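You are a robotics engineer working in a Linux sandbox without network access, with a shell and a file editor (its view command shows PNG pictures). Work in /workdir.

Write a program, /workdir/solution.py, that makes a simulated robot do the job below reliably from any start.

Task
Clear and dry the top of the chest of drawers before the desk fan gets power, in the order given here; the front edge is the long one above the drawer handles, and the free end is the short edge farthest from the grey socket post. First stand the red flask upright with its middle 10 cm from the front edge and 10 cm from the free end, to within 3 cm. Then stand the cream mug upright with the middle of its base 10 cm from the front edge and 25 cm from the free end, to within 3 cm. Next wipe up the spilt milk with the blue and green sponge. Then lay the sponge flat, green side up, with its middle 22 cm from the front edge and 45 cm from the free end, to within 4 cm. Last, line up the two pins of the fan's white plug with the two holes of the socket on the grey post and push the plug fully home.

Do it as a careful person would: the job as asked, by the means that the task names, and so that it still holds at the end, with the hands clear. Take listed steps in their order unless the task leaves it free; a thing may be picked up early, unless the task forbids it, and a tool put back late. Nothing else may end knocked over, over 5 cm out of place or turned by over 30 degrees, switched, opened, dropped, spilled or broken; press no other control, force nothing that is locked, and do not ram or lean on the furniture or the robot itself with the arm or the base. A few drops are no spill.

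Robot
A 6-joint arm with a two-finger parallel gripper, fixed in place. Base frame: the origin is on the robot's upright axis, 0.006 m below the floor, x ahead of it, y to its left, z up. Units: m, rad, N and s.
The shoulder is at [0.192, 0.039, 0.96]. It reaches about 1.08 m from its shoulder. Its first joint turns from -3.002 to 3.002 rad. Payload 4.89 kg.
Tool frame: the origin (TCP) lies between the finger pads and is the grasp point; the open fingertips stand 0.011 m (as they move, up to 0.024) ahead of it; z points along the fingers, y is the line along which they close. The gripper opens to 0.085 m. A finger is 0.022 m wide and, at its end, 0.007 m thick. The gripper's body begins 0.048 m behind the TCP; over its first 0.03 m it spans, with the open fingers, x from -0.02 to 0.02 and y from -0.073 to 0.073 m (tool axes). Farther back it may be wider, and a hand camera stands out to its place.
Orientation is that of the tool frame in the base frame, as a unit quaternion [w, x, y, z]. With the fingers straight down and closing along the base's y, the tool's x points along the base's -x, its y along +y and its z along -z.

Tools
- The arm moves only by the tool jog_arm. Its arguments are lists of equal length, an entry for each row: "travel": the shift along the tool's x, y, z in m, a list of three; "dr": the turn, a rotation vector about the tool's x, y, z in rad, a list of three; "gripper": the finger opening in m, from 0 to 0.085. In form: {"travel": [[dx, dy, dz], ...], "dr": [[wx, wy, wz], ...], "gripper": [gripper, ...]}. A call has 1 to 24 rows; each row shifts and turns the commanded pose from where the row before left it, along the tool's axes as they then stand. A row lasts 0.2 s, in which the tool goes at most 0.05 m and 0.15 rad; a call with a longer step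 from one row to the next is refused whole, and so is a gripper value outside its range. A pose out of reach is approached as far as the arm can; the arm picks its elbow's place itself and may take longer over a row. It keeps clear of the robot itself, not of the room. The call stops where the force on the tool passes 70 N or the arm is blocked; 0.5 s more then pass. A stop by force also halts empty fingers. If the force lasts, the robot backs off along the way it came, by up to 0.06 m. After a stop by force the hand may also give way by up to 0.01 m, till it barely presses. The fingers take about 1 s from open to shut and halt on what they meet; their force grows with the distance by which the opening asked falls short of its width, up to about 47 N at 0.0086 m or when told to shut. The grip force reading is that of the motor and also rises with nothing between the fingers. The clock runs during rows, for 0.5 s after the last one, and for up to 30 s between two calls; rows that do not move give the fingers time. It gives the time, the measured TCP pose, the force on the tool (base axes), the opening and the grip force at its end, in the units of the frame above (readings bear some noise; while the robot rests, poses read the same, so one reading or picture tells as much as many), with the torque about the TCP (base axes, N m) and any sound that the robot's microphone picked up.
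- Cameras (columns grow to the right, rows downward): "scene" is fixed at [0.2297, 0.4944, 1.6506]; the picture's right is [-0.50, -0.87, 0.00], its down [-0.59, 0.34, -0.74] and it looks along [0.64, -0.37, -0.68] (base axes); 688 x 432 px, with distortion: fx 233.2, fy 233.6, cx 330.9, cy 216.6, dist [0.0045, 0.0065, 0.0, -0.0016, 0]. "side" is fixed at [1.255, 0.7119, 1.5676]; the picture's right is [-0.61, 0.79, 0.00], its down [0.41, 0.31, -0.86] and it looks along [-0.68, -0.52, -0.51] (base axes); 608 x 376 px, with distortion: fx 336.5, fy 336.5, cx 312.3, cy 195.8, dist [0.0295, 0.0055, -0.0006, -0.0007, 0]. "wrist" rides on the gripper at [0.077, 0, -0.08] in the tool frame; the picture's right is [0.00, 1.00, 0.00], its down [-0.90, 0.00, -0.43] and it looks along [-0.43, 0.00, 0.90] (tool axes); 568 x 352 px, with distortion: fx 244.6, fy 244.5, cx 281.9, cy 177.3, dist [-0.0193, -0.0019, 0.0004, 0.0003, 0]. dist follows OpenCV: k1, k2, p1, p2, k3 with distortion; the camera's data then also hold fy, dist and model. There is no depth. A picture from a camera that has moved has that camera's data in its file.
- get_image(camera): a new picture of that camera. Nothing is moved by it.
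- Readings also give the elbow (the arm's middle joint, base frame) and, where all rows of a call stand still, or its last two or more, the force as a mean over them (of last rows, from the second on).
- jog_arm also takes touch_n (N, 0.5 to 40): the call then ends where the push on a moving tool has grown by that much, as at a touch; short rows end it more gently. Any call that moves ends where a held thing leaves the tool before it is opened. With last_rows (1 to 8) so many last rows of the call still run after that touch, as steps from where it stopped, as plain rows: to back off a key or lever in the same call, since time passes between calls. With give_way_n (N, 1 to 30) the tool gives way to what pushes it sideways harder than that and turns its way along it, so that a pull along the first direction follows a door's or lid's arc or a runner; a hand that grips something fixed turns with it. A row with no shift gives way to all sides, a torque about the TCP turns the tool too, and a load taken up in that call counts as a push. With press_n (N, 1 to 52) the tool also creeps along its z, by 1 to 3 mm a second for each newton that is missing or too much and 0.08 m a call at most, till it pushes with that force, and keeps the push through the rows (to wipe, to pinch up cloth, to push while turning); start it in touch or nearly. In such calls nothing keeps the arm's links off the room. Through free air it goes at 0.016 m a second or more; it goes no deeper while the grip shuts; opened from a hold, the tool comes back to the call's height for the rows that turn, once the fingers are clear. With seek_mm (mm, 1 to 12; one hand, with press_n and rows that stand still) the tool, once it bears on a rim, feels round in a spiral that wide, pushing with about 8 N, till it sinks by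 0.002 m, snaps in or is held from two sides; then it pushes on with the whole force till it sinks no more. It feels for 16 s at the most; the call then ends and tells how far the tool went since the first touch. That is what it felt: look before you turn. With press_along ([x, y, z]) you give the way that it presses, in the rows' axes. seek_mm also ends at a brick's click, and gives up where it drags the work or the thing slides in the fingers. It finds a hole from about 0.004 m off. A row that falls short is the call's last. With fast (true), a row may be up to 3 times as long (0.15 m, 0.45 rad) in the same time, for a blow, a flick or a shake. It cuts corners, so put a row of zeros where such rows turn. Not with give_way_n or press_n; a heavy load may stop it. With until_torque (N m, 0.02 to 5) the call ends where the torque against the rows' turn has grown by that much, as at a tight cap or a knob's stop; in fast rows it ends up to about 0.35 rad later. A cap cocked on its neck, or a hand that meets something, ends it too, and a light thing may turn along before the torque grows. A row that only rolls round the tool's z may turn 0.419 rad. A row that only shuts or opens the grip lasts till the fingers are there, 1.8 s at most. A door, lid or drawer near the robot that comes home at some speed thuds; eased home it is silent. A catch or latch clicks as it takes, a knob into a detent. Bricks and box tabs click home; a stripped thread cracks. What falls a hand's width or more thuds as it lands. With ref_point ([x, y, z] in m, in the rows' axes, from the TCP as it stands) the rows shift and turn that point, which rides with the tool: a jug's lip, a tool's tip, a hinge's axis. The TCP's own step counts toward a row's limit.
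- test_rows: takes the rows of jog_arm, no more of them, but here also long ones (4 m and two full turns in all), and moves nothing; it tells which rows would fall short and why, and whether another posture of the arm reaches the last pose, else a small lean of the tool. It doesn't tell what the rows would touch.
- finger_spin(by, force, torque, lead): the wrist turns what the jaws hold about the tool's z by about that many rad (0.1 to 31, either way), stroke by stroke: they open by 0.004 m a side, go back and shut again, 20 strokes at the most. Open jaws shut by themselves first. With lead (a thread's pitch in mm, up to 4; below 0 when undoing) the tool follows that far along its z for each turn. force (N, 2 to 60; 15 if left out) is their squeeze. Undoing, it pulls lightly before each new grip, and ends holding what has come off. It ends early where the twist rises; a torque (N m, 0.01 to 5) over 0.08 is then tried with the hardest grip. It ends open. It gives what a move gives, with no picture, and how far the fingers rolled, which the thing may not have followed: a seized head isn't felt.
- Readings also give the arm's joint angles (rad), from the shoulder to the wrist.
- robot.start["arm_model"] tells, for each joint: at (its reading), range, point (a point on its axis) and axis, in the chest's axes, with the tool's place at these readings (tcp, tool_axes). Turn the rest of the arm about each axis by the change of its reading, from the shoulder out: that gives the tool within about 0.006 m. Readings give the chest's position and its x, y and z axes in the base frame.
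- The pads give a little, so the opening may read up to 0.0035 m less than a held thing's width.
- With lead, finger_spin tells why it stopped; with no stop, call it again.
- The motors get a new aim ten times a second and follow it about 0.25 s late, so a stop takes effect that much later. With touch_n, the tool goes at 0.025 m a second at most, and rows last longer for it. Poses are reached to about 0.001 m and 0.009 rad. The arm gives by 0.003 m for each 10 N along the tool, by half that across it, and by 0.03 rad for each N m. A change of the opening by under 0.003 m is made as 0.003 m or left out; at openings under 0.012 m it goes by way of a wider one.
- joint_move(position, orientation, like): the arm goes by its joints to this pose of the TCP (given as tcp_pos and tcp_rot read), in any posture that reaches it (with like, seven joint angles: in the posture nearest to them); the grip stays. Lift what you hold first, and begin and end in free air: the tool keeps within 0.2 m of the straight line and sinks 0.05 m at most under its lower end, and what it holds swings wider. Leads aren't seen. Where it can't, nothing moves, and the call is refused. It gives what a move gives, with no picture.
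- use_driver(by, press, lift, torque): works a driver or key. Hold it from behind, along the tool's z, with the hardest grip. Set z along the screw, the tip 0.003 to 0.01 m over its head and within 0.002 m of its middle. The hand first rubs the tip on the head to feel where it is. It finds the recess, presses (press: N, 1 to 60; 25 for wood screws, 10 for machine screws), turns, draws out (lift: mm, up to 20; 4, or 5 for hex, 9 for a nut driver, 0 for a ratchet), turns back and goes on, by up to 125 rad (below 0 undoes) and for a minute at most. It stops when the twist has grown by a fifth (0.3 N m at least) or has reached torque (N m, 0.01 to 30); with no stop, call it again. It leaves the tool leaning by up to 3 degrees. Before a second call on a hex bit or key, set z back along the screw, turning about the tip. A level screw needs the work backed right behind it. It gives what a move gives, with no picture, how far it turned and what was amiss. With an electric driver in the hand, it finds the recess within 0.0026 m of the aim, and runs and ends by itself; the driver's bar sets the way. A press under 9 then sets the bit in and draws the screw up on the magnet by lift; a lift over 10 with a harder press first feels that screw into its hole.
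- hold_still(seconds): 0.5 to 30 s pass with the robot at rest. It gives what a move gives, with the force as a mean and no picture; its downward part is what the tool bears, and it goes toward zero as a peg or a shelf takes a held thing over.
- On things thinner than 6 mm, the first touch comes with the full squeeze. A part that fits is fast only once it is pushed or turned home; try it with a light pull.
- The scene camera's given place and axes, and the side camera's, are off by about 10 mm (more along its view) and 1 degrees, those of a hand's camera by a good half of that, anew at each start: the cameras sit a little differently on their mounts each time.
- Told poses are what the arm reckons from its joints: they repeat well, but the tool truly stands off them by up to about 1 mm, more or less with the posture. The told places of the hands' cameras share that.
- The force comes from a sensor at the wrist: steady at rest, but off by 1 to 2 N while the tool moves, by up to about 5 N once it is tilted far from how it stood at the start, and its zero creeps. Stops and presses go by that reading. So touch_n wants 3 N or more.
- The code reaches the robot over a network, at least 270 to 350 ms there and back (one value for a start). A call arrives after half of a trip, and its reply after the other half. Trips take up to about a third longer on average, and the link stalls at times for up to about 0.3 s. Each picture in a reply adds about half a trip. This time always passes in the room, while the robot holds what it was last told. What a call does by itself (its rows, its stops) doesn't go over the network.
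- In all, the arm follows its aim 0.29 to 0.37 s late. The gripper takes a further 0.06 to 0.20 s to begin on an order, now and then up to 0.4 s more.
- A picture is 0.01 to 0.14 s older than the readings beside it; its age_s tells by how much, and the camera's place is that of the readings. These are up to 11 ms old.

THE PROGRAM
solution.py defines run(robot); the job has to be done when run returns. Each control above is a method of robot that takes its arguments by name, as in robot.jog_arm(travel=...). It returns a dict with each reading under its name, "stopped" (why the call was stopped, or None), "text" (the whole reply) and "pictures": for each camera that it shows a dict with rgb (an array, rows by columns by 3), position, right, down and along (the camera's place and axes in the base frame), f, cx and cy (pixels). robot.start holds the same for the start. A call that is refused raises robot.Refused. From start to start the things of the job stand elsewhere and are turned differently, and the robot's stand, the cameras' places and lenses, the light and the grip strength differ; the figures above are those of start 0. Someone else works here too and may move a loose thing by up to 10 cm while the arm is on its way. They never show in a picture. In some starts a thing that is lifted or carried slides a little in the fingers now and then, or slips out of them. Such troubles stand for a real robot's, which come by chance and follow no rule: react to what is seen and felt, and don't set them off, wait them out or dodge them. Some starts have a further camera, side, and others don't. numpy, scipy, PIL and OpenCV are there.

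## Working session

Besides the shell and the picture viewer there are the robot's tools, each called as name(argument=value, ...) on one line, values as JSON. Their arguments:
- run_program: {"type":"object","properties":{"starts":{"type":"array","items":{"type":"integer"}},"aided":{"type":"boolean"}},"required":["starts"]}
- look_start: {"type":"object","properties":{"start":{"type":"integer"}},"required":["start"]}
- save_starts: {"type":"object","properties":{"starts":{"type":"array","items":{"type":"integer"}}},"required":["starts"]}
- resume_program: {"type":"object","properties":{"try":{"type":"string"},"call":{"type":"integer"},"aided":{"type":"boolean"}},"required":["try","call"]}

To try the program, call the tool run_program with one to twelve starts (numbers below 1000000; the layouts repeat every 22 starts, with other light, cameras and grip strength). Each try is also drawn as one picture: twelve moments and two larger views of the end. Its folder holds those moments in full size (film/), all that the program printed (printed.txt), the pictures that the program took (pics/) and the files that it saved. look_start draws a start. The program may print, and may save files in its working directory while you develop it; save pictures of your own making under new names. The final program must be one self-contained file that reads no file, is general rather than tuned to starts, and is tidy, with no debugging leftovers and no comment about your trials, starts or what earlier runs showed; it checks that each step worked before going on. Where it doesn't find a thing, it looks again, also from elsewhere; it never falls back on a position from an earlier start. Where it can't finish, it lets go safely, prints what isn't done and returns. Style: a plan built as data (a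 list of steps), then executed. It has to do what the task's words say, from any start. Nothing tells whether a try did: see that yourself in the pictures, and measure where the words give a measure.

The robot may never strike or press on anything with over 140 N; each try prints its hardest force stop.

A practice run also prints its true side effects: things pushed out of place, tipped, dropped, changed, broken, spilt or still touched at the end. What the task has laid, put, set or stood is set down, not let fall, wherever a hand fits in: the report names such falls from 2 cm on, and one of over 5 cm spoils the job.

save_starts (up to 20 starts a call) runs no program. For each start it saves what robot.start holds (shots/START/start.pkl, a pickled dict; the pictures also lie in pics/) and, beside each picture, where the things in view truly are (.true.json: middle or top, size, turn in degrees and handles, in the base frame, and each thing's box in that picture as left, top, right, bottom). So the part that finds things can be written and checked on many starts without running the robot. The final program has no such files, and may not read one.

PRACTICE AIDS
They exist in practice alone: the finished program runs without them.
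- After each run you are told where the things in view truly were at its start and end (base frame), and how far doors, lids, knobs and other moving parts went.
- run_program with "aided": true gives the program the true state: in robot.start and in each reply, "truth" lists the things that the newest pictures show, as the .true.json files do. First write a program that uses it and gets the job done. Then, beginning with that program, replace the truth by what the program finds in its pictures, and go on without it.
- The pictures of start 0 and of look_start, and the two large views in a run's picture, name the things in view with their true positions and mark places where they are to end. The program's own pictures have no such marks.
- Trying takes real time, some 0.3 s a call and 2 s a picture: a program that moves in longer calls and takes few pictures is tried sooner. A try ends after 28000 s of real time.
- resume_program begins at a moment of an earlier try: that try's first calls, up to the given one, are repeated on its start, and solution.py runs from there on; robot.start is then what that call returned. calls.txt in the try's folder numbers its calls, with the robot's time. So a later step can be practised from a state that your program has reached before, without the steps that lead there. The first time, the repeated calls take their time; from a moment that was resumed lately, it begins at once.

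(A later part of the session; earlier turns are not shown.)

```bash
cd /workdir && wc -l src/*.py && cat src/00_head.py src/10_picture.py
```

```text
  129 src/00_head.py
  133 src/10_picture.py
  138 src/20_top.py
  183 src/30_things.py
  160 src/40_plug.py
  154 src/50_arm.py
  427 src/60_job.py
   42 src/90_plan.py
 1366 total
"""Clear and dry the top of a chest of drawers, then plug in the desk fan."""
import contextlib
import itertools
from dataclasses import dataclass

import cv2
import numpy as np
from scipy import ndimage
from scipy.optimize import least_squares
from scipy.spatial import cKDTree
from scipy.spatial.transform import Rotation

UP = np.array([0.0, 0.0, 1.0])
NOTHING = np.zeros((0, 3))
OPEN = 0.085

# The arm: the point on its first axis at shoulder height, and the lengths of its links.
BASE = np.array([0.06, 0.0, 0.96])
UPPER_ARM, FOREARM, SIDESTEP, WRIST_LINK, HAND_LENGTH = 0.425, 0.392, 0.134, 0.1, 0.242

# The hand camera in the tool frame: its place, its tilt toward the fingers, its axes (right, down, along).
CAMERA_PLACE = np.array([0.0769, -0.0008, -0.0799])
CAMERA_TILT = 0.445
CAMERA_AXES = Rotation.from_euler("zy", [np.pi / 2, -CAMERA_TILT]).as_matrix()

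# Sizes of the things, in metres.
TOP_LENGTH, TOP_DEPTH, TALLEST = 0.881, 0.475, 0.41
FLASK_RADIUS, FLASK_BODY, FLASK_HEIGHT = 0.038, 0.198, 0.264
MUG_RADIUS, MUG_HEIGHT, MUG_REACH = 0.039, 0.095, 0.078
FLASK_PROFILE = [(0.034, 0.0), (0.0375, 0.006), (0.0375, 0.19), (0.0365, 0.22), (0.035, 0.255), (0.03, 0.264)]
MUG_PROFILE = [(0.034, 0.0), (0.039, 0.008), (0.039, MUG_HEIGHT)]
SPONGE = np.array([0.09, 0.06, 0.031])
PLUG = np.array([0.036, 0.040, 0.024])
PLUG_ROUNDING, PIN_LENGTH, PIN_GAP = 0.005, 0.019, 0.019

STANDOFF = 0.07         # the hand takes its last look this far before a grasp
LIFT = 0.02             # things are carried this high
LEANS = (0, 10, -10, 20, -20, 30, -30, 40, -40)
CLOSE_ENOUGH = 0.015    # a thing this near to its spot is in place
PUDDLE, FILM = 0.33, 0.11  # by how much standing milk, and a smear of it, are whiter than the top

# Views of the hand camera in the top's axes: (eye, target) over the whole top, and eyes as seen from a target.
SURVEY = [([0.44, 0.14, 0.58], [0.44, 0.27, 0]), ([0.08, 0.04, 0.5], [0.22, 0.09, 0]),
          ([0.22, 0.06, 0.5], [0.07, 0.09, 0]), ([0.44, -0.06, 0.52], [0.44, 0.24, 0]),
          ([0.3, 0.0, 0.5], [0.22, 0.3, 0.22]), ([0.46, 0.08, 0.52], [0.68, 0.26, 0.25]),
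          ([0.8, 0.02, 0.5], [0.65, 0.12, 0]), ([0.66, 0.04, 0.5], [0.86, 0.08, 0])]
SOCKET_EYES = [[-0.18, 0.0, 0.17], [-0.15, -0.12, 0.14]]
PLUG_EYES = [[-0.07, 0.05, 0.21], [-0.16, -0.02, 0.17], [-0.07, -0.14, 0.16], [0.0, -0.03, 0.21], [0.08, -0.11, 0.19]]
MILK_EYES = [[-0.06, -0.06, 0.28], [0.0, -0.02, 0.3], [0.06, -0.09, 0.28]]


class Setback(Exception):
    """A step did not work out this time."""


# ---------------------------------------------------------------- geometry

def unit(v):
    return v / np.maximum(np.linalg.norm(v, axis=-1, keepdims=True), 1e-12)


def turn(rotvec):
    return Rotation.from_rotvec(rotvec).as_matrix()


def turn_between(a, b):
    """Rotation vector, in the axes of a, that leads from orientation a to b."""
    return Rotation.from_matrix(a.T @ b).as_rotvec()


def level(angle):
    """Horizontal unit vector(s) at this angle from the base's x."""
    return np.stack([np.cos(angle), np.sin(angle), np.zeros_like(angle)], axis=-1)


def heading(v):
    return np.arctan2(v[1], v[0])


def wrap(angle, period=2 * np.pi):
    return (angle + period / 2) % period - period / 2


def hand_down(yaw, lean=0.0):
    """Tool pointing down, its camera facing along yaw; lean swings the fingers that way."""
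    return turn(UP * yaw) @ np.diag([-1.0, 1.0, -1.0]) @ turn([0.0, -lean, 0.0])


@dataclass
class Pose:
    place: np.ndarray
    axes: np.ndarray

    def of(self, points):
        return self.place + np.asarray(points) @ self.axes.T

    def __matmul__(self, other):
        return Pose(self.of(other.place), self.axes @ other.axes)

    def inverse(self):
        return Pose(-self.place @ self.axes, self.axes.T)

    def moved(self, shift):
        return Pose(self.place + shift, self.axes)

    def backed(self, distance):
        return self.moved(-distance * self.axes[:, 2])


def line(start, end, step, turn_step=0.14):
    """Poses on the straight way from one pose to another, the first left out."""
    shift, rotvec = end.place - start.place, turn_between(start.axes, end.axes)
    count = int(max(np.linalg.norm(shift) / step, np.linalg.norm(rotvec) / turn_step)) + 1
    return [Pose(start.place + shift * k / count, start.axes @ turn(rotvec * k / count)) for k in range(1, count + 1)]


def lattice(*axes):
    return np.stack(np.meshgrid(*axes, indexing="ij"), axis=-1)


def block(low, high, step):
    """Points that fill a box."""
    return lattice(*[np.linspace(a, b, int((b - a) / step + 1.5)) for a, b in zip(low, high)]).reshape(-1, 3)


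def disc(radius):
    return cv2.getStructuringElement(cv2.MORPH_ELLIPSE, (2 * radius + 1, 2 * radius + 1))


# ---------------------------------------------------------------- pictures

class Lens:
    """What is learnt about a camera: how it sits on its mount and its colour cast."""

    def __init__(self, rgb):
        self.offset = np.zeros(6)
        colours = cv2.blur(rgb.astype(np.float32), (5, 5)).reshape(-1, 3)
        low, high = colours.min(axis=1), colours.max(axis=1)
        pale = colours[(high < 1.25 * low) & (low > 130) & (high < 245)]
        self.gains = np.median(pale[:, 1:2] / pale, axis=0) if len(pale) > 200 else np.ones(3, np.float32)


class Picture:
    """One camera picture with its projection and its colour classes."""

    def __init__(self, data, lens):
        self.lens = lens
        self.rgb = data["rgb"].astype(np.float32) * lens.gains
        self.told_place = np.array(data["position"], float)
        self.told_axes = Rotation.from_matrix(np.array([data["right"], data["down"], data["along"]]).T).as_matrix()
        self.focal = np.array([data["f"], data.get("fy", data["f"])])
        self.middle = np.array([data["cx"], data["cy"]])
        self.dist = np.array(data.get("dist", np.zeros(5)), float)
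        self.r, self.g, self.b = cv2.split(cv2.GaussianBlur(self.rgb, (0, 0), 0.8) + 4)

    @property
    def place(self):
        return self.told_place + self.told_axes @ self.lens.offset[:3]

    @property
    def axes(self):
        return self.told_axes @ cv2.Rodrigues(self.lens.offset[3:])[0]

    @property
    def tool(self):
        """Pose of the tool when the hand camera took this picture."""
        axes = self.told_axes @ CAMERA_AXES.T
        return self.told_place - axes @ CAMERA_PLACE, axes

    def project(self, points):
        """Pixels of points in the base frame; what is behind the camera falls far outside."""
        q = (points - self.place) @ self.axes
        depth = np.maximum(q[..., 2], 0.4 * np.hypot(q[..., 0], q[..., 1]) + 1e-6)
        x, y = q[..., 0] / depth, q[..., 1] / depth
        k1, k2, p1, p2, k3 = self.dist
        r2 = x * x + y * y
        gain = 1 + r2 * (k1 + r2 * (k2 + r2 * k3))
        bent = np.stack([x * gain + 2 * p1 * x * y + p2 * (r2 + 2 * x * x),
                         y * gain + 2 * p2 * x * y + p1 * (r2 + 2 * y * y)], axis=-1)
        return bent * self.focal + self.middle

    def rays(self, pixels):
        bent = ((np.asarray(pixels, float) - self.middle) / self.focal).reshape(-1, 1, 2)
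        flat = cv2.undistortPoints(bent, np.eye(3), self.dist).reshape(-1, 2)
        return unit(np.column_stack([flat, np.ones(len(flat))]) @ self.axes.T)

    def on_plane(self, pixels, point, normal=UP):
        rays = self.rays(pixels)
        return self.place + rays * (((point - self.place) @ normal) / (rays @ normal))[:, None]

    def shows(self, pixels, border=3):
        """Which pixels lie in the picture and clear of the open fingers."""
        size = np.array(self.rgb.shape[1::-1])
        inside = np.all((pixels >= border) & (pixels <= size - 1 - border), axis=-1)
        x, y = np.moveaxis((pixels - self.middle) / self.focal, -1, 0)
        finger = (y > 0.10) & (np.abs(x) > 0.26) & (np.abs(x) < 0.45 + 1.6 * y)
        return inside & ~finger & (y < 0.62)

    def top_colour(self):
        red, warm = self.r - self.g, self.g - self.b
        return (self.r > 1.35 * self.g) & (warm > 0.0) & (warm < 0.5 * red) & ~self.flask_colour()

    def flask_colour(self):
        return (self.r > 2.75 * self.g) & (np.abs(self.g - self.b) < 0.11 * (self.r - self.g))

    def mug_colour(self):
        return (self.b < 0.92 * self.g) & (self.r > 0.95 * self.g) & (self.r < 1.2 * self.g) & (self.g > 40)

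    def pale(self):
        return (self.b > 0.78 * self.r) & (self.b < 1.08 * self.r) & (self.g > 95)

    def green(self):
        return (self.g > 1.25 * self.r) & (self.g > 1.12 * self.b) & (self.g > 20)

    def blue(self):
        return (self.b > 1.5 * self.r) & (self.b > 1.15 * self.g) & (self.b > 20)


def sample(image, pixels):
    """Values of an image at an array of pixel positions; zero outside."""
    flat = np.clip(pixels.reshape(-1, 2), -9, 9999).astype(np.float32)
    padded = np.resize(flat, (len(flat) // 1024 + 1, 1024, 2))
    values = cv2.remap(image.astype(np.float32, copy=False), padded, None, cv2.INTER_LINEAR)
    return values.reshape(-1, *image.shape[2:])[:len(flat)].reshape(pixels.shape[:-1] + image.shape[2:])


def nearest_edges(image, pixels, normals, reach):
    """Offsets along the normals to the clearest edge, and its strength.

    A one-channel image has to fall along the normal; a colour image may change in any way.
    """
    steps = np.arange(-reach - 1.5, reach + 1.6, 0.5)
    line = pixels[:, None] + steps[:, None] * normals[:, None]
    aside = (normals @ [[0, 1], [-1, 0]])[:, None]
    profile = sum(sample(image, line + k * aside) for k in (-1, 0, 1)) / 3
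    slope = 2 * ndimage.gaussian_filter1d(profile, 1.4, axis=1, order=1, mode="nearest")
    slope = np.linalg.norm(slope, axis=2) if image.ndim == 3 else -slope
    before, here, after = slope[:, :-2], slope[:, 1:-1], slope[:, 2:]
    peaks = np.where((here >= before) & (here > after), np.maximum(here, 0), 0)
    best = np.argmax(peaks * np.exp(-(steps[1:-1] / (reach + 1)) ** 2), axis=1)
    at = np.arange(len(best)), best
    shift = 0.25 * (after[at] - before[at]) / np.maximum(2 * here[at] - before[at] - after[at], 1e-6)
    return steps[best + 1] + np.clip(shift, -0.5, 0.5), peaks[at]


def votes(pictures, masks, points):
    """For each point: in how many pictures it falls on the mask, and in how many it shows."""
    hits, seen = 0, 0
    for picture, mask in zip(pictures, masks):
        pixels = picture.project(points)
        shown = picture.shows(pixels)
        hits, seen = hits + sample(mask, pixels) * shown, seen + shown.astype(int)
    return hits, seen


def biggest_part(mask):
    labels, count = ndimage.label(mask)
    if not count:
        return np.zeros(mask.shape, bool)
    return labels == 1 + np.argmax(np.bincount(labels.ravel())[1:])
```

```bash
cd /workdir && cat src/60_job.py src/90_plan.py
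```

```text
# ---------------------------------------------------------------- the job

def viewing_pose(eye, target, yaw):
    """Pose of the tool with its camera at the eye, facing along yaw, and the target a little above the fingers."""
    sight = target - eye
    axes = hand_down(yaw, np.arctan2(sight @ level(yaw), -sight[2]) - CAMERA_TILT + 0.09)
    return Pose(eye - axes @ CAMERA_PLACE, axes)


def apart(a, b):
    """The level distance between two points."""
    return np.linalg.norm((a - b)[:2])


class Job:
    def __init__(self, robot):
        self.robot, self.arm = robot, Arm(robot)
        self.lens = self.top = self.socket = self.plug_near = None
        self.poses = {}
        self.held = self.hold = None
        self.milk = NOTHING

    # ------------------------------------------------------------ looking

    def photograph(self):
        data = self.robot.get_image(camera="wrist")["pictures"]["wrist"]
        self.lens = self.lens or Lens(data["rgb"])
        return Picture(data, self.lens)

    def look(self, views):
        """Pictures from (eye, target) pairs in the top's axes; an eye is shifted as far as it takes to be free."""
        nudges = block([-0.12, -0.12, -0.09], [0.12, 0.12, 0.12], 0.03)
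        pictures = []
        for eye, target in self.top.world(views):
            for nudge in sorted(nudges, key=np.linalg.norm):
                pose = viewing_pose(eye + nudge, target, heading(target - eye))
                if self.arm.room(pose) > 0.015:
                    self.arm.travel(pose)
                    pictures.append(self.photograph())
                    break
        return pictures

    def note(self, thing, pose):
        self.poses[thing] = pose
        if pose:
            self.arm.obstacles[thing.name] = cKDTree(pose.of(thing.shape))

    def find_top(self):
        """Find the chest's top, and learn from it how the hand camera sits."""
        arm, pictures, top = self.arm, [], None
        for yaw in (0.1, 0.8, -0.6, 1.5, -1.3):
            eye = BASE + level(yaw) * 0.345 + UP * 0.59
            raised = arm.pose.moved(UP * max(0.0, eye[2] - 0.15 - arm.pose.place[2]))
            arm.follow([raised] + swing(raised, viewing_pose(eye, eye + level(yaw) * 0.36 - UP, yaw)))
            pictures.append(self.photograph())
            top = guess_top(pictures)
            if top and (top := fit_top(pictures, top, calibrate=False)):
                break
        else:
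            raise Setback("the chest of drawers is not to be seen")
        self.top = arm.top = top
        unknown = block([-0.15, -0.1, 0], [TOP_LENGTH + 0.15, TOP_DEPTH + 0.1, TALLEST - 0.02], 0.015)
        arm.obstacles = {"clutter": cKDTree(top.world(unknown))}
        pictures += self.look(SURVEY)
        guess_mount(pictures)
        if not (top := fit_top(pictures, top, calibrate=True)):
            raise Setback("the edges of the top are not clear")
        self.top = arm.top = top
        self.take_stock(pictures)

    def take_stock(self, pictures):
        for thing in (FLASK_THING, MUG_THING, SPONGE_THING):
            self.note(thing, thing.find(pictures, self.top))
        known = [pose.place for pose in self.poses.values() if pose]
        self.arm.obstacles["clutter"] = cKDTree(find_clutter(pictures, self.top, known))
        return pictures

    def find_post(self):
        """Find the socket, which tells the free end from the other."""
        for side, back in itertools.product((1, -1), (0.07, 0.24, 0.4)):
            self.top.post_side = side
            target = [TOP_LENGTH, back, 0.12]
            self.socket = find_socket(self.look([(np.add(target, eye), target) for eye in SOCKET_EYES]), self.top)
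            if self.socket is not None:
                self.arm.obstacles["post"] = cKDTree(self.socket + POST @ self.top.axes)
                return
        raise Setback("the socket is not to be seen")

    def locate(self, thing):
        """Where the thing was last seen; if it has been lost from sight, the whole top is looked over."""
        if not self.poses[thing]:
            self.take_stock(self.look(SURVEY))
        if not self.poses[thing]:
            raise Setback(f"the {thing.name} is not to be seen standing on the top")
        return self.poses[thing]

    # ------------------------------------------------------------ taking, carrying and setting down

    def choose_grasp(self, thing):
        """The most upright pose with room to take the thing, and how the hand will then sit on the thing."""
        arm, pose = self.arm, self.locate(thing)
        best = np.inf, None
        for yaw, lean, cant in itertools.product(*map(np.radians, (thing.yaws, LEANS, thing.cants))):
            hold = Pose(UP * thing.grip_height, hand_down(yaw, lean))
            grasp = pose @ Pose(hold.place, hold.axes @ turn([cant, 0, 0]))
            roll = roll_of(grasp)
            cost = 2 * abs(lean) + 4 * abs(cant) + 0.15 * abs(roll - roll_of(arm.pose)) + 0.1 * abs(roll)
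            if cost < best[0]:
                room = min(arm.room(grasp.backed(d), OPEN, [thing.name]) for d in (0, STANDOFF / 2, STANDOFF))
                cost += 60 * max(0.025 - room, 0)
                if room > 0 and cost < best[0]:
                    best = cost, (grasp, hold)
                    self.debug = np.degrees([yaw, lean, cant]), room
        if not best[1]:
            self.poses[thing] = None
            raise Setback(f"there is no room to take the {thing.name}")
        return best[1]

    def take(self, thing):
        """Look at the thing from just above till it is where it was expected, then grip and lift it."""
        arm = self.arm
        for _ in range(5):
            grasp, hold = self.choose_grasp(thing)
            expected = self.poses[thing]
            arm.travel(grasp.backed(STANDOFF))
            seen = thing.find([self.photograph()], self.top)
            self.note(thing, seen)
            if seen and arm.obstacles[thing.name].query(expected.of(thing.shape))[0].max() < 0.012:
                break
        else:
            raise Setback(f"the {thing.name} does not stay where it is seen")
        grasp = grasp.moved(seen.place - expected.place)
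        arm.follow([grasp.backed(STANDOFF)])
        self.unladen = arm.force[2]
        if arm.follow([grasp], touch_n=5):
            self.poses[thing] = None
            raise Setback(f"the fingers met the {thing.name} on their way down")
        arm.grip(thing.squeeze)
        self.held, self.hold, arm.load = thing, hold, hold.inverse().of(thing.shape)
        del arm.obstacles[thing.name]
        if abs(arm.width - thing.width) > 0.007:
            raise Setback(f"the fingers did not close on the {thing.name}")
        arm.follow([arm.pose.moved(UP * LIFT)], 0.007)
        self.check_hold()

    def check_hold(self):
        """Make sure that the hand still bears the thing: by its weight, or by sight if it is too light for that."""
        arm = self.arm
        if self.held.weight:
            borne = self.unladen - arm.force[2] > 0.4 * self.held.weight
        else:
            picture = self.photograph()
            hits, seen = votes([picture], [picture.green() | picture.blue()], arm.pose.of(arm.load[arm.load[:, 0] > 0.01]))
            borne = hits.sum() > 0.4 * seen.sum()
            LOG('green', hits.sum(), seen.sum())
        if not borne or arm.reading["finger_force"] < 2.5:
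            raise Setback(f"the {self.held.name} has slipped in the fingers")

    def carry(self, spot, yaws):
        """Carry the held thing, just above the top, till it hangs over the spot, turned to one of these yaws."""
        arm, start = self.arm, self.arm.pose
        goals = [Pose(self.top.over(spot, LIFT), turn(UP * yaw)) @ self.hold for yaw in yaws]
        goals.sort(key=lambda goal: abs(roll_of(goal) - roll_of(start)) + 100 * max(0.03 - arm.room(goal), 0))
        shifts = sorted(block([-0.24, -0.24, 0], [0.24, 0.24, 0], 0.04), key=np.linalg.norm)
        for goal in filter(lambda goal: arm.room(goal) > 0, goals):
            straight = swing(start, goal)
            turns = straight[len(straight) // 2].axes, start.axes, goal.axes
            detours = [[Pose((start.place + goal.place) / 2 + shift, axes)] for shift in shifts for axes in turns]
            if poses := arm.route(start, goal, [[]] + detours):
                break
        else:
            raise Setback(f"there is no free way for the {self.held.name}")
        if self.held.weight:
            for first in range(0, len(poses), 2):
                arm.follow(poses[first:first + 2], touch_n=3)
                self.check_hold()
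        else:
            arm.follow(poses)
            self.check_hold()
        arm.follow([goal], 0.01)

    def let_go(self):
        """Lower what is held till the top bears it, open the fingers and draw the hand back."""
        arm, thing = self.arm, self.held
        if thing is PLUG_THING:
            self.photograph()
            return
        if thing:
            self.held, arm.load = None, NOTHING
            if not thing.weight or self.unladen - arm.force[2] > 0.4 * thing.weight:
                gap = (arm.pose @ self.hold.inverse()).place[2] - self.top.height
                with contextlib.suppress(Setback):
                    arm.follow([arm.pose.moved(-UP * (gap + 0.004))], 0.003, touch_n=3 + thing.weight / 3)
        arm.grip(OPEN)
        if thing:
            pose = arm.pose @ self.hold.inverse()
            self.note(thing, Pose(self.top.over(pose.place), pose.axes))
        if thing or arm.room(arm.pose) < 0.01:
            arm.follow([arm.pose.backed(STANDOFF)], 0.02)
        if thing:
            self.note(thing, thing.find([self.photograph()], self.top))

    def put(self, thing, from_free_end, from_front_edge):
        """Bring a thing to its spot and see that it stands there."""
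        spot = self.top.world([from_free_end, from_front_edge, 0])
        if self.held is not thing:
            if apart(self.locate(thing).place, spot) < CLOSE_ENOUGH:
                return
            self.take(thing)
        yaw = heading((self.arm.pose @ self.hold.inverse()).axes[:, 0])
        self.carry(spot, yaw + np.radians(np.arange(0, 360, 30)))
        self.let_go()
        if apart(self.locate(thing).place, spot) > CLOSE_ENOUGH:
            raise Setback(f"the {thing.name} stands off its spot")

    # ------------------------------------------------------------ wiping

    def milk_near(self, points, contrast):
        """Points with milk on them, at or near these, from a close look."""
        target = self.top.local(points.mean(axis=0))
        patches = find_milk(self.look([(target + eye, target) for eye in MILK_EYES]), self.top, contrast, 0.012)
        return np.vstack([NOTHING] + [patch for patch in patches if cKDTree(points).query(patch)[0].min() < 0.05
                                      and np.median(self.arm.distance(patch)) > 0.025])

    def find_spill(self):
        pictures = self.take_stock(self.look(SURVEY))
        patches = [patch for patch in find_milk(pictures, self.top, PUDDLE, 0.016)
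                   if np.median(self.arm.distance(patch)) > 0.025]
        self.milk = self.milk_near(max(patches, key=len), PUDDLE) if patches else NOTHING
        if not len(self.milk):
            raise Setback("no milk is to be seen")

    def rub(self):
        """Press the sponge on the top and take it over the milk and around, in overlapping lanes, three times."""
        arm, top = self.arm, self.top
        low, high = top.local(self.milk).min(axis=0), top.local(self.milk).max(axis=0)
        front, back = max(low[1] - 0.015, 0.024), min(high[1] + 0.01, TOP_DEPTH - 0.024)
        lanes = np.linspace(low[0] + 0.015, high[0] - 0.015, 2 + int((high[0] - low[0]) / 0.07))
        corners = [top.world([lane, v, 0]) for lane in lanes for v in (front, back, front)]
        self.take(SPONGE_THING)
        for _ in range(3):
            self.carry(corners[0], heading(top.along) + np.array([0, np.pi]))
            arm.follow([arm.pose.moved(-UP * (LIFT + 0.003))], 0.003, touch_n=4)
            arm.follow([arm.pose.moved(corner - corners[0]) for corner in corners[1:]], 0.012,
                       press_n=6, press_along=(-UP @ arm.pose.axes).tolist())
            arm.follow([arm.pose.moved(UP * LIFT)], 0.01)
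            self.check_hold()

    def wipe(self, *resting_spot):
        """Wipe till no milk shows. The sponge is put aside each time to give the camera a free view."""
        for contrast in (FILM, FILM, PUDDLE):
            self.rub()
            self.put(SPONGE_THING, *resting_spot)
            left = self.milk_near(self.milk, contrast)
            if not len(left):
                return
            self.milk = np.vstack([self.milk, left])
        raise Setback("some milk is left")

    # ------------------------------------------------------------ the plug

    def locate_plug(self):
        """Pose of the plug on the top and points of its cord, from close looks all around it."""
        arm, top = self.arm, self.top
        if self.plug_near is None:
            guesses = guess_plug(self.look(SURVEY), top)
        else:
            guesses, self.plug_near = [self.plug_near], None
        for guess in [guess for guess in guesses if arm.distance([guess], ["post", "cord"]) > 0.015][:3]:
            arm.obstacles["cord"] = cKDTree(top.over(guess) + block([-0.12, -0.1, 0], [0.12, 0.1, 0.11], 0.015) @ top.axes)
            target = top.local(guess)
            pictures = self.look([(target + eye, target) for eye in PLUG_EYES])
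            del arm.obstacles["cord"]
            for near in [near for near in guess_plug(pictures, top) if apart(near, guess) < 0.05][:1]:
                if plug := find_plug(pictures, top, near):
                    self.plug_near = plug.place
                    return plug, find_cord(pictures, top, plug)
        raise Setback("the plug is not to be seen on the top")

    def seated(self, gap=0.0):
        """Pose of the plug, cord down, this far from home in the socket."""
        along = self.top.along
        return Pose(self.socket - along * (PLUG[2] / 2 + gap), np.column_stack([np.cross(along, UP), UP, -along]))

    def can_insert(self, grasp, hold, slack_turn):
        """Whether the plug, taken like this, can go home without the fingers in the way or a loop in the cord."""
        home = self.seated() @ hold
        return (abs(roll_of(grasp) - roll_of(home) - slack_turn - 1.2 * self.top.post_side) < np.pi
                and -0.7 < home.axes[2, 2] < -0.15 and home.axes[2, 0] > 0
                and self.arm.room(home, PLUG[0], ["post"]) > 0.005
                and hold.of(hand_balls(PLUG[0])[:, :3])[:, 2].min() > -PLUG[2] / 2 - 0.002)

    def parking_pose(self, grasp, hold, slack_turn):
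        """Pose of the tool that stands the plug in the open with its cord behind it, and the twist left in the cord."""
        spot = self.top.over(self.socket - 0.17 * self.top.along, PLUG[2] / 2 + PIN_LENGTH)
        options = [(None, 2 * np.pi)]
        for yaw in np.radians(np.arange(-90, 91, 15)):
            pose = Pose(spot, turn(UP * (self.top.yaw + np.pi / 2 + yaw))) @ hold
            if min(self.arm.room(pose.backed(d), PLUG_OPENING) for d in (0, STANDOFF)) > 0.003:
                wound = abs(roll_of(grasp) - roll_of(pose) - yaw - slack_turn) > np.pi
                options.append((pose, abs(yaw) + np.pi * wound))
        return min(options, key=lambda option: option[1])

    def choose_plug_hold(self, plug, cord, slack_turn):
        """How to take the plug by its sides, clear of post and cord; if possible so that it can go straight in."""
        options = []
        for yaw, lean, cant, skew, shift in itertools.product(
                (-90, 90), range(-60, 61, 10), (0, 12, -12, 24, -24), (0, 20, -20), (0, 0.008, -0.008)):
            axes = hand_down(np.radians(yaw), np.radians(lean))
            hold = Pose(np.array([0, shift, 0]), axes).backed(0.016)
            askew = turn(UP * np.radians(skew)) @ axes @ turn([np.radians(cant), 0, 0])
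            grasp = plug @ Pose(np.array([0, shift, 0]), askew).backed(0.016 - 0.0002 * abs(cant))
            opening = PLUG_OPENING + 0.0003 * (abs(skew) + abs(cant) / 2)
            room = min(self.arm.room(grasp.backed(d), opening) for d in (0, 0.03, STANDOFF))
            if room < 0.002 or grasp.of(hand_balls(PLUG[0])[:, :3])[:, 2].min() < self.top.height + 0.007:
                continue
            x, y, z = np.abs(grasp.inverse().of(cord) + [0, 0, 0.1]).T
            pinched = np.sum((x < 0.012) & (y < opening / 2 + 0.005) & (z < 0.123))
            brushed = np.sum((x < 0.025) & (y < 0.07) & (z < 0.09))
            cost = (abs(cant) / 20 + abs(skew) / 20 + abs(shift) * 60 + 200 * max(0.012 - room, 0)
                    + np.sqrt(pinched) / 2 + np.sqrt(brushed) / 8 + abs(lean - 20) / 80)
            options.append((cost, grasp, hold, opening, (yaw, lean, cant, skew, shift, round(room, 3), pinched, brushed)))
        best = np.inf, None
        for cost, grasp, hold, opening, info in sorted(options, key=lambda option: option[0]):
            if cost < best[0] and not self.can_insert(grasp, hold, slack_turn):
                cost += 2.5 + self.parking_pose(grasp, hold, slack_turn)[1]
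            if cost < best[0]:
                best = cost, (grasp, hold, opening)
                self.debug = round(cost, 2), info, self.can_insert(grasp, hold, slack_turn), round(self.parking_pose(grasp, hold, slack_turn)[1], 1)
        if not best[1]:
            raise Setback("there is no room to take the plug")
        return best[1]

    def measure_hold(self):
        """See how the plug sits between the fingers."""
        plug = fit_held_plug(self.photograph(), self.arm.pose @ self.hold.inverse())
        LOG(fit_held_plug.debug[0], fit_held_plug.debug[1])
        if not plug or abs(self.arm.width - PLUG[0]) > 0.004:
            raise Setback("the plug does not sit properly between the fingers")
        self.hold = plug.inverse() @ self.arm.pose
        self.arm.load = self.hold.inverse().of(PLUG_THING.shape)

    def take_plug(self):
        """Grip and lift the plug. Gives the turn that would leave its cord slack."""
        arm = self.arm
        plug, cord = self.locate_plug()
        clutter = arm.obstacles["clutter"]
        slack_turn = unwinding(plug, cord, clutter.data[clutter.query(plug.place)[1]])
        grasp, hold, opening = self.choose_plug_hold(plug, cord, slack_turn)
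        LOG('hold', np.degrees(slack_turn).round(), self.debug[0], *self.debug[1], *self.debug[2:], np.round(find_plug.debug, 2))
        arm.obstacles["cord"] = cKDTree(np.vstack([cord, plug.of(PLUG_THING.shape)]))
        arm.grip(opening)
        arm.travel(grasp.backed(STANDOFF))
        del arm.obstacles["cord"]
        if pale_share([self.photograph()], plug.of(PLUG_BODY * 0.8)).mean() < 0.9:
            raise Setback("the plug has moved")
        arm.follow([grasp.backed(0.04)], 0.01)
        if arm.follow([grasp], touch_n=6):
            raise Setback("the fingers met something on their way to the plug")
        self.photograph()
        arm.grip(0.0)
        self.held, self.hold = PLUG_THING, hold
        arm.follow([arm.pose.backed(0.01).moved(UP * 0.008)], 0.006)
        self.measure_hold()
        return slack_turn

    def bring_plug(self, goal):
        """Take the plug to a pose of the tool, low over the top and without far detours that would stretch the cord."""
        arm, start = self.arm, self.arm.pose
        straight = swing(start, goal)
        shifts = sorted(block([-0.12, -0.03, -0.03], [0.03, 0.06, 0.06], 0.03) @ self.top.axes, key=np.linalg.norm)
        turns = straight[len(straight) // 2].axes, start.axes, goal.axes
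        detours = [[Pose((start.place + goal.place) / 2 + shift, axes)] for shift in shifts for axes in turns]
        detours += [[start.moved(shift), goal.moved(shift)] for shift in shifts if shift[2] >= 0]
        poses = arm.route(start, goal, [[]] + detours)
        if not poses:
            raise Setback("there is no free way for the plug")
        for first in range(0, len(poses), 4):
            arm.follow(poses[first:first + 4], 0.02)
            self.photograph()

    def park_plug(self, slack_turn):
        """Stand the plug on its pins where it is easy to take."""
        arm = self.arm
        pose = self.parking_pose(arm.pose, self.hold, slack_turn)[0]
        if not pose:
            raise Setback("there is no room to stand the plug")
        self.bring_plug(pose.moved(UP * 0.015))
        self.measure_hold()
        arm.follow([pose.moved(-UP * 0.001)], 0.003, touch_n=3)
        self.plug_near = (arm.pose @ self.hold.inverse()).place
        self.held, arm.load = None, NOTHING
        arm.grip(PLUG_OPENING + 0.01)
        arm.follow([arm.pose.backed(STANDOFF + 0.03)], 0.015)
        arm.grip(OPEN)

    def plug_in(self):
        arm, along = self.arm, self.top.along
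        for _ in range(3):
            slack_turn = self.take_plug()
            if self.can_insert(arm.pose, self.hold, slack_turn):
                break
            self.park_plug(slack_turn)
        else:
            raise Setback("the plug can't be taken so that it fits the socket")
        self.bring_plug(self.seated(PIN_LENGTH + 0.025) @ self.hold)
        self.measure_hold()
        arm.follow([self.seated(PIN_LENGTH + 0.006) @ self.hold], 0.01)
        self.measure_hold()
        arm.follow([self.seated(PIN_LENGTH + 0.004) @ self.hold], 0.01)
        LOG('home', self.top.local((self.seated() @ self.hold).place))
        arm.follow([self.seated(PIN_LENGTH - 0.008) @ self.hold], 0.002, touch_n=4)
        self.photograph()
        way = (along @ arm.pose.axes).tolist()
        arm.jog([arm.pose] * 10, arm.pose, press_n=45, press_along=way, seek_mm=4)
        self.photograph()
        arm.jog([arm.pose] * 10, arm.pose, press_n=52, press_along=way)
        self.photograph()
        self.held, arm.load = None, NOTHING
        arm.grip(0.06)
        arm.follow([arm.pose.backed(STANDOFF)], 0.015)
        arm.grip(OPEN)
        self.photograph()
        target = self.top.local(self.socket)
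        self.look([(target + eye, target) for eye in [[-0.04, -0.14, 0.12], [-0.02, -0.02, 0.22]]])


# ---------------------------------------------------------------- the plan

@dataclass
class Step:
    aim: str
    action: callable
    arguments: tuple = ()
    tries: int = 6


PLAN = [
    Step("find the top of the chest", Job.find_top, tries=3),
    Step("find the socket post", Job.find_post, tries=2),
    Step("stand the flask at its spot", Job.put, (FLASK_THING, 0.10, 0.10)),
    Step("stand the mug at its spot", Job.put, (MUG_THING, 0.25, 0.10)),
    Step("find the milk", Job.find_spill, tries=2),
    Step("wipe up the milk", Job.wipe, (0.45, 0.22)),
    Step("lay the sponge at its spot", Job.put, (SPONGE_THING, 0.45, 0.22)),
    Step("plug in the fan", Job.plug_in, tries=1),
]


def attempt(job, step):
    """Try a step till it has worked, letting go safely after each setback."""
    for _ in range(step.tries):
        try:
            step.action(job, *step.arguments)
            return True
        except (Setback, job.robot.Refused) as trouble:
            print(f"Setback in trying to {step.aim}: {trouble}")
            with contextlib.suppress(Setback, job.robot.Refused):
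                job.let_go()
    return False


def run(robot):
    job = Job(robot)
    for number, step in enumerate(PLAN):
        if not attempt(job, step):
            print("Not done:", "; ".join(left.aim for left in PLAN[number:]))
            return
    print("All done.")
```

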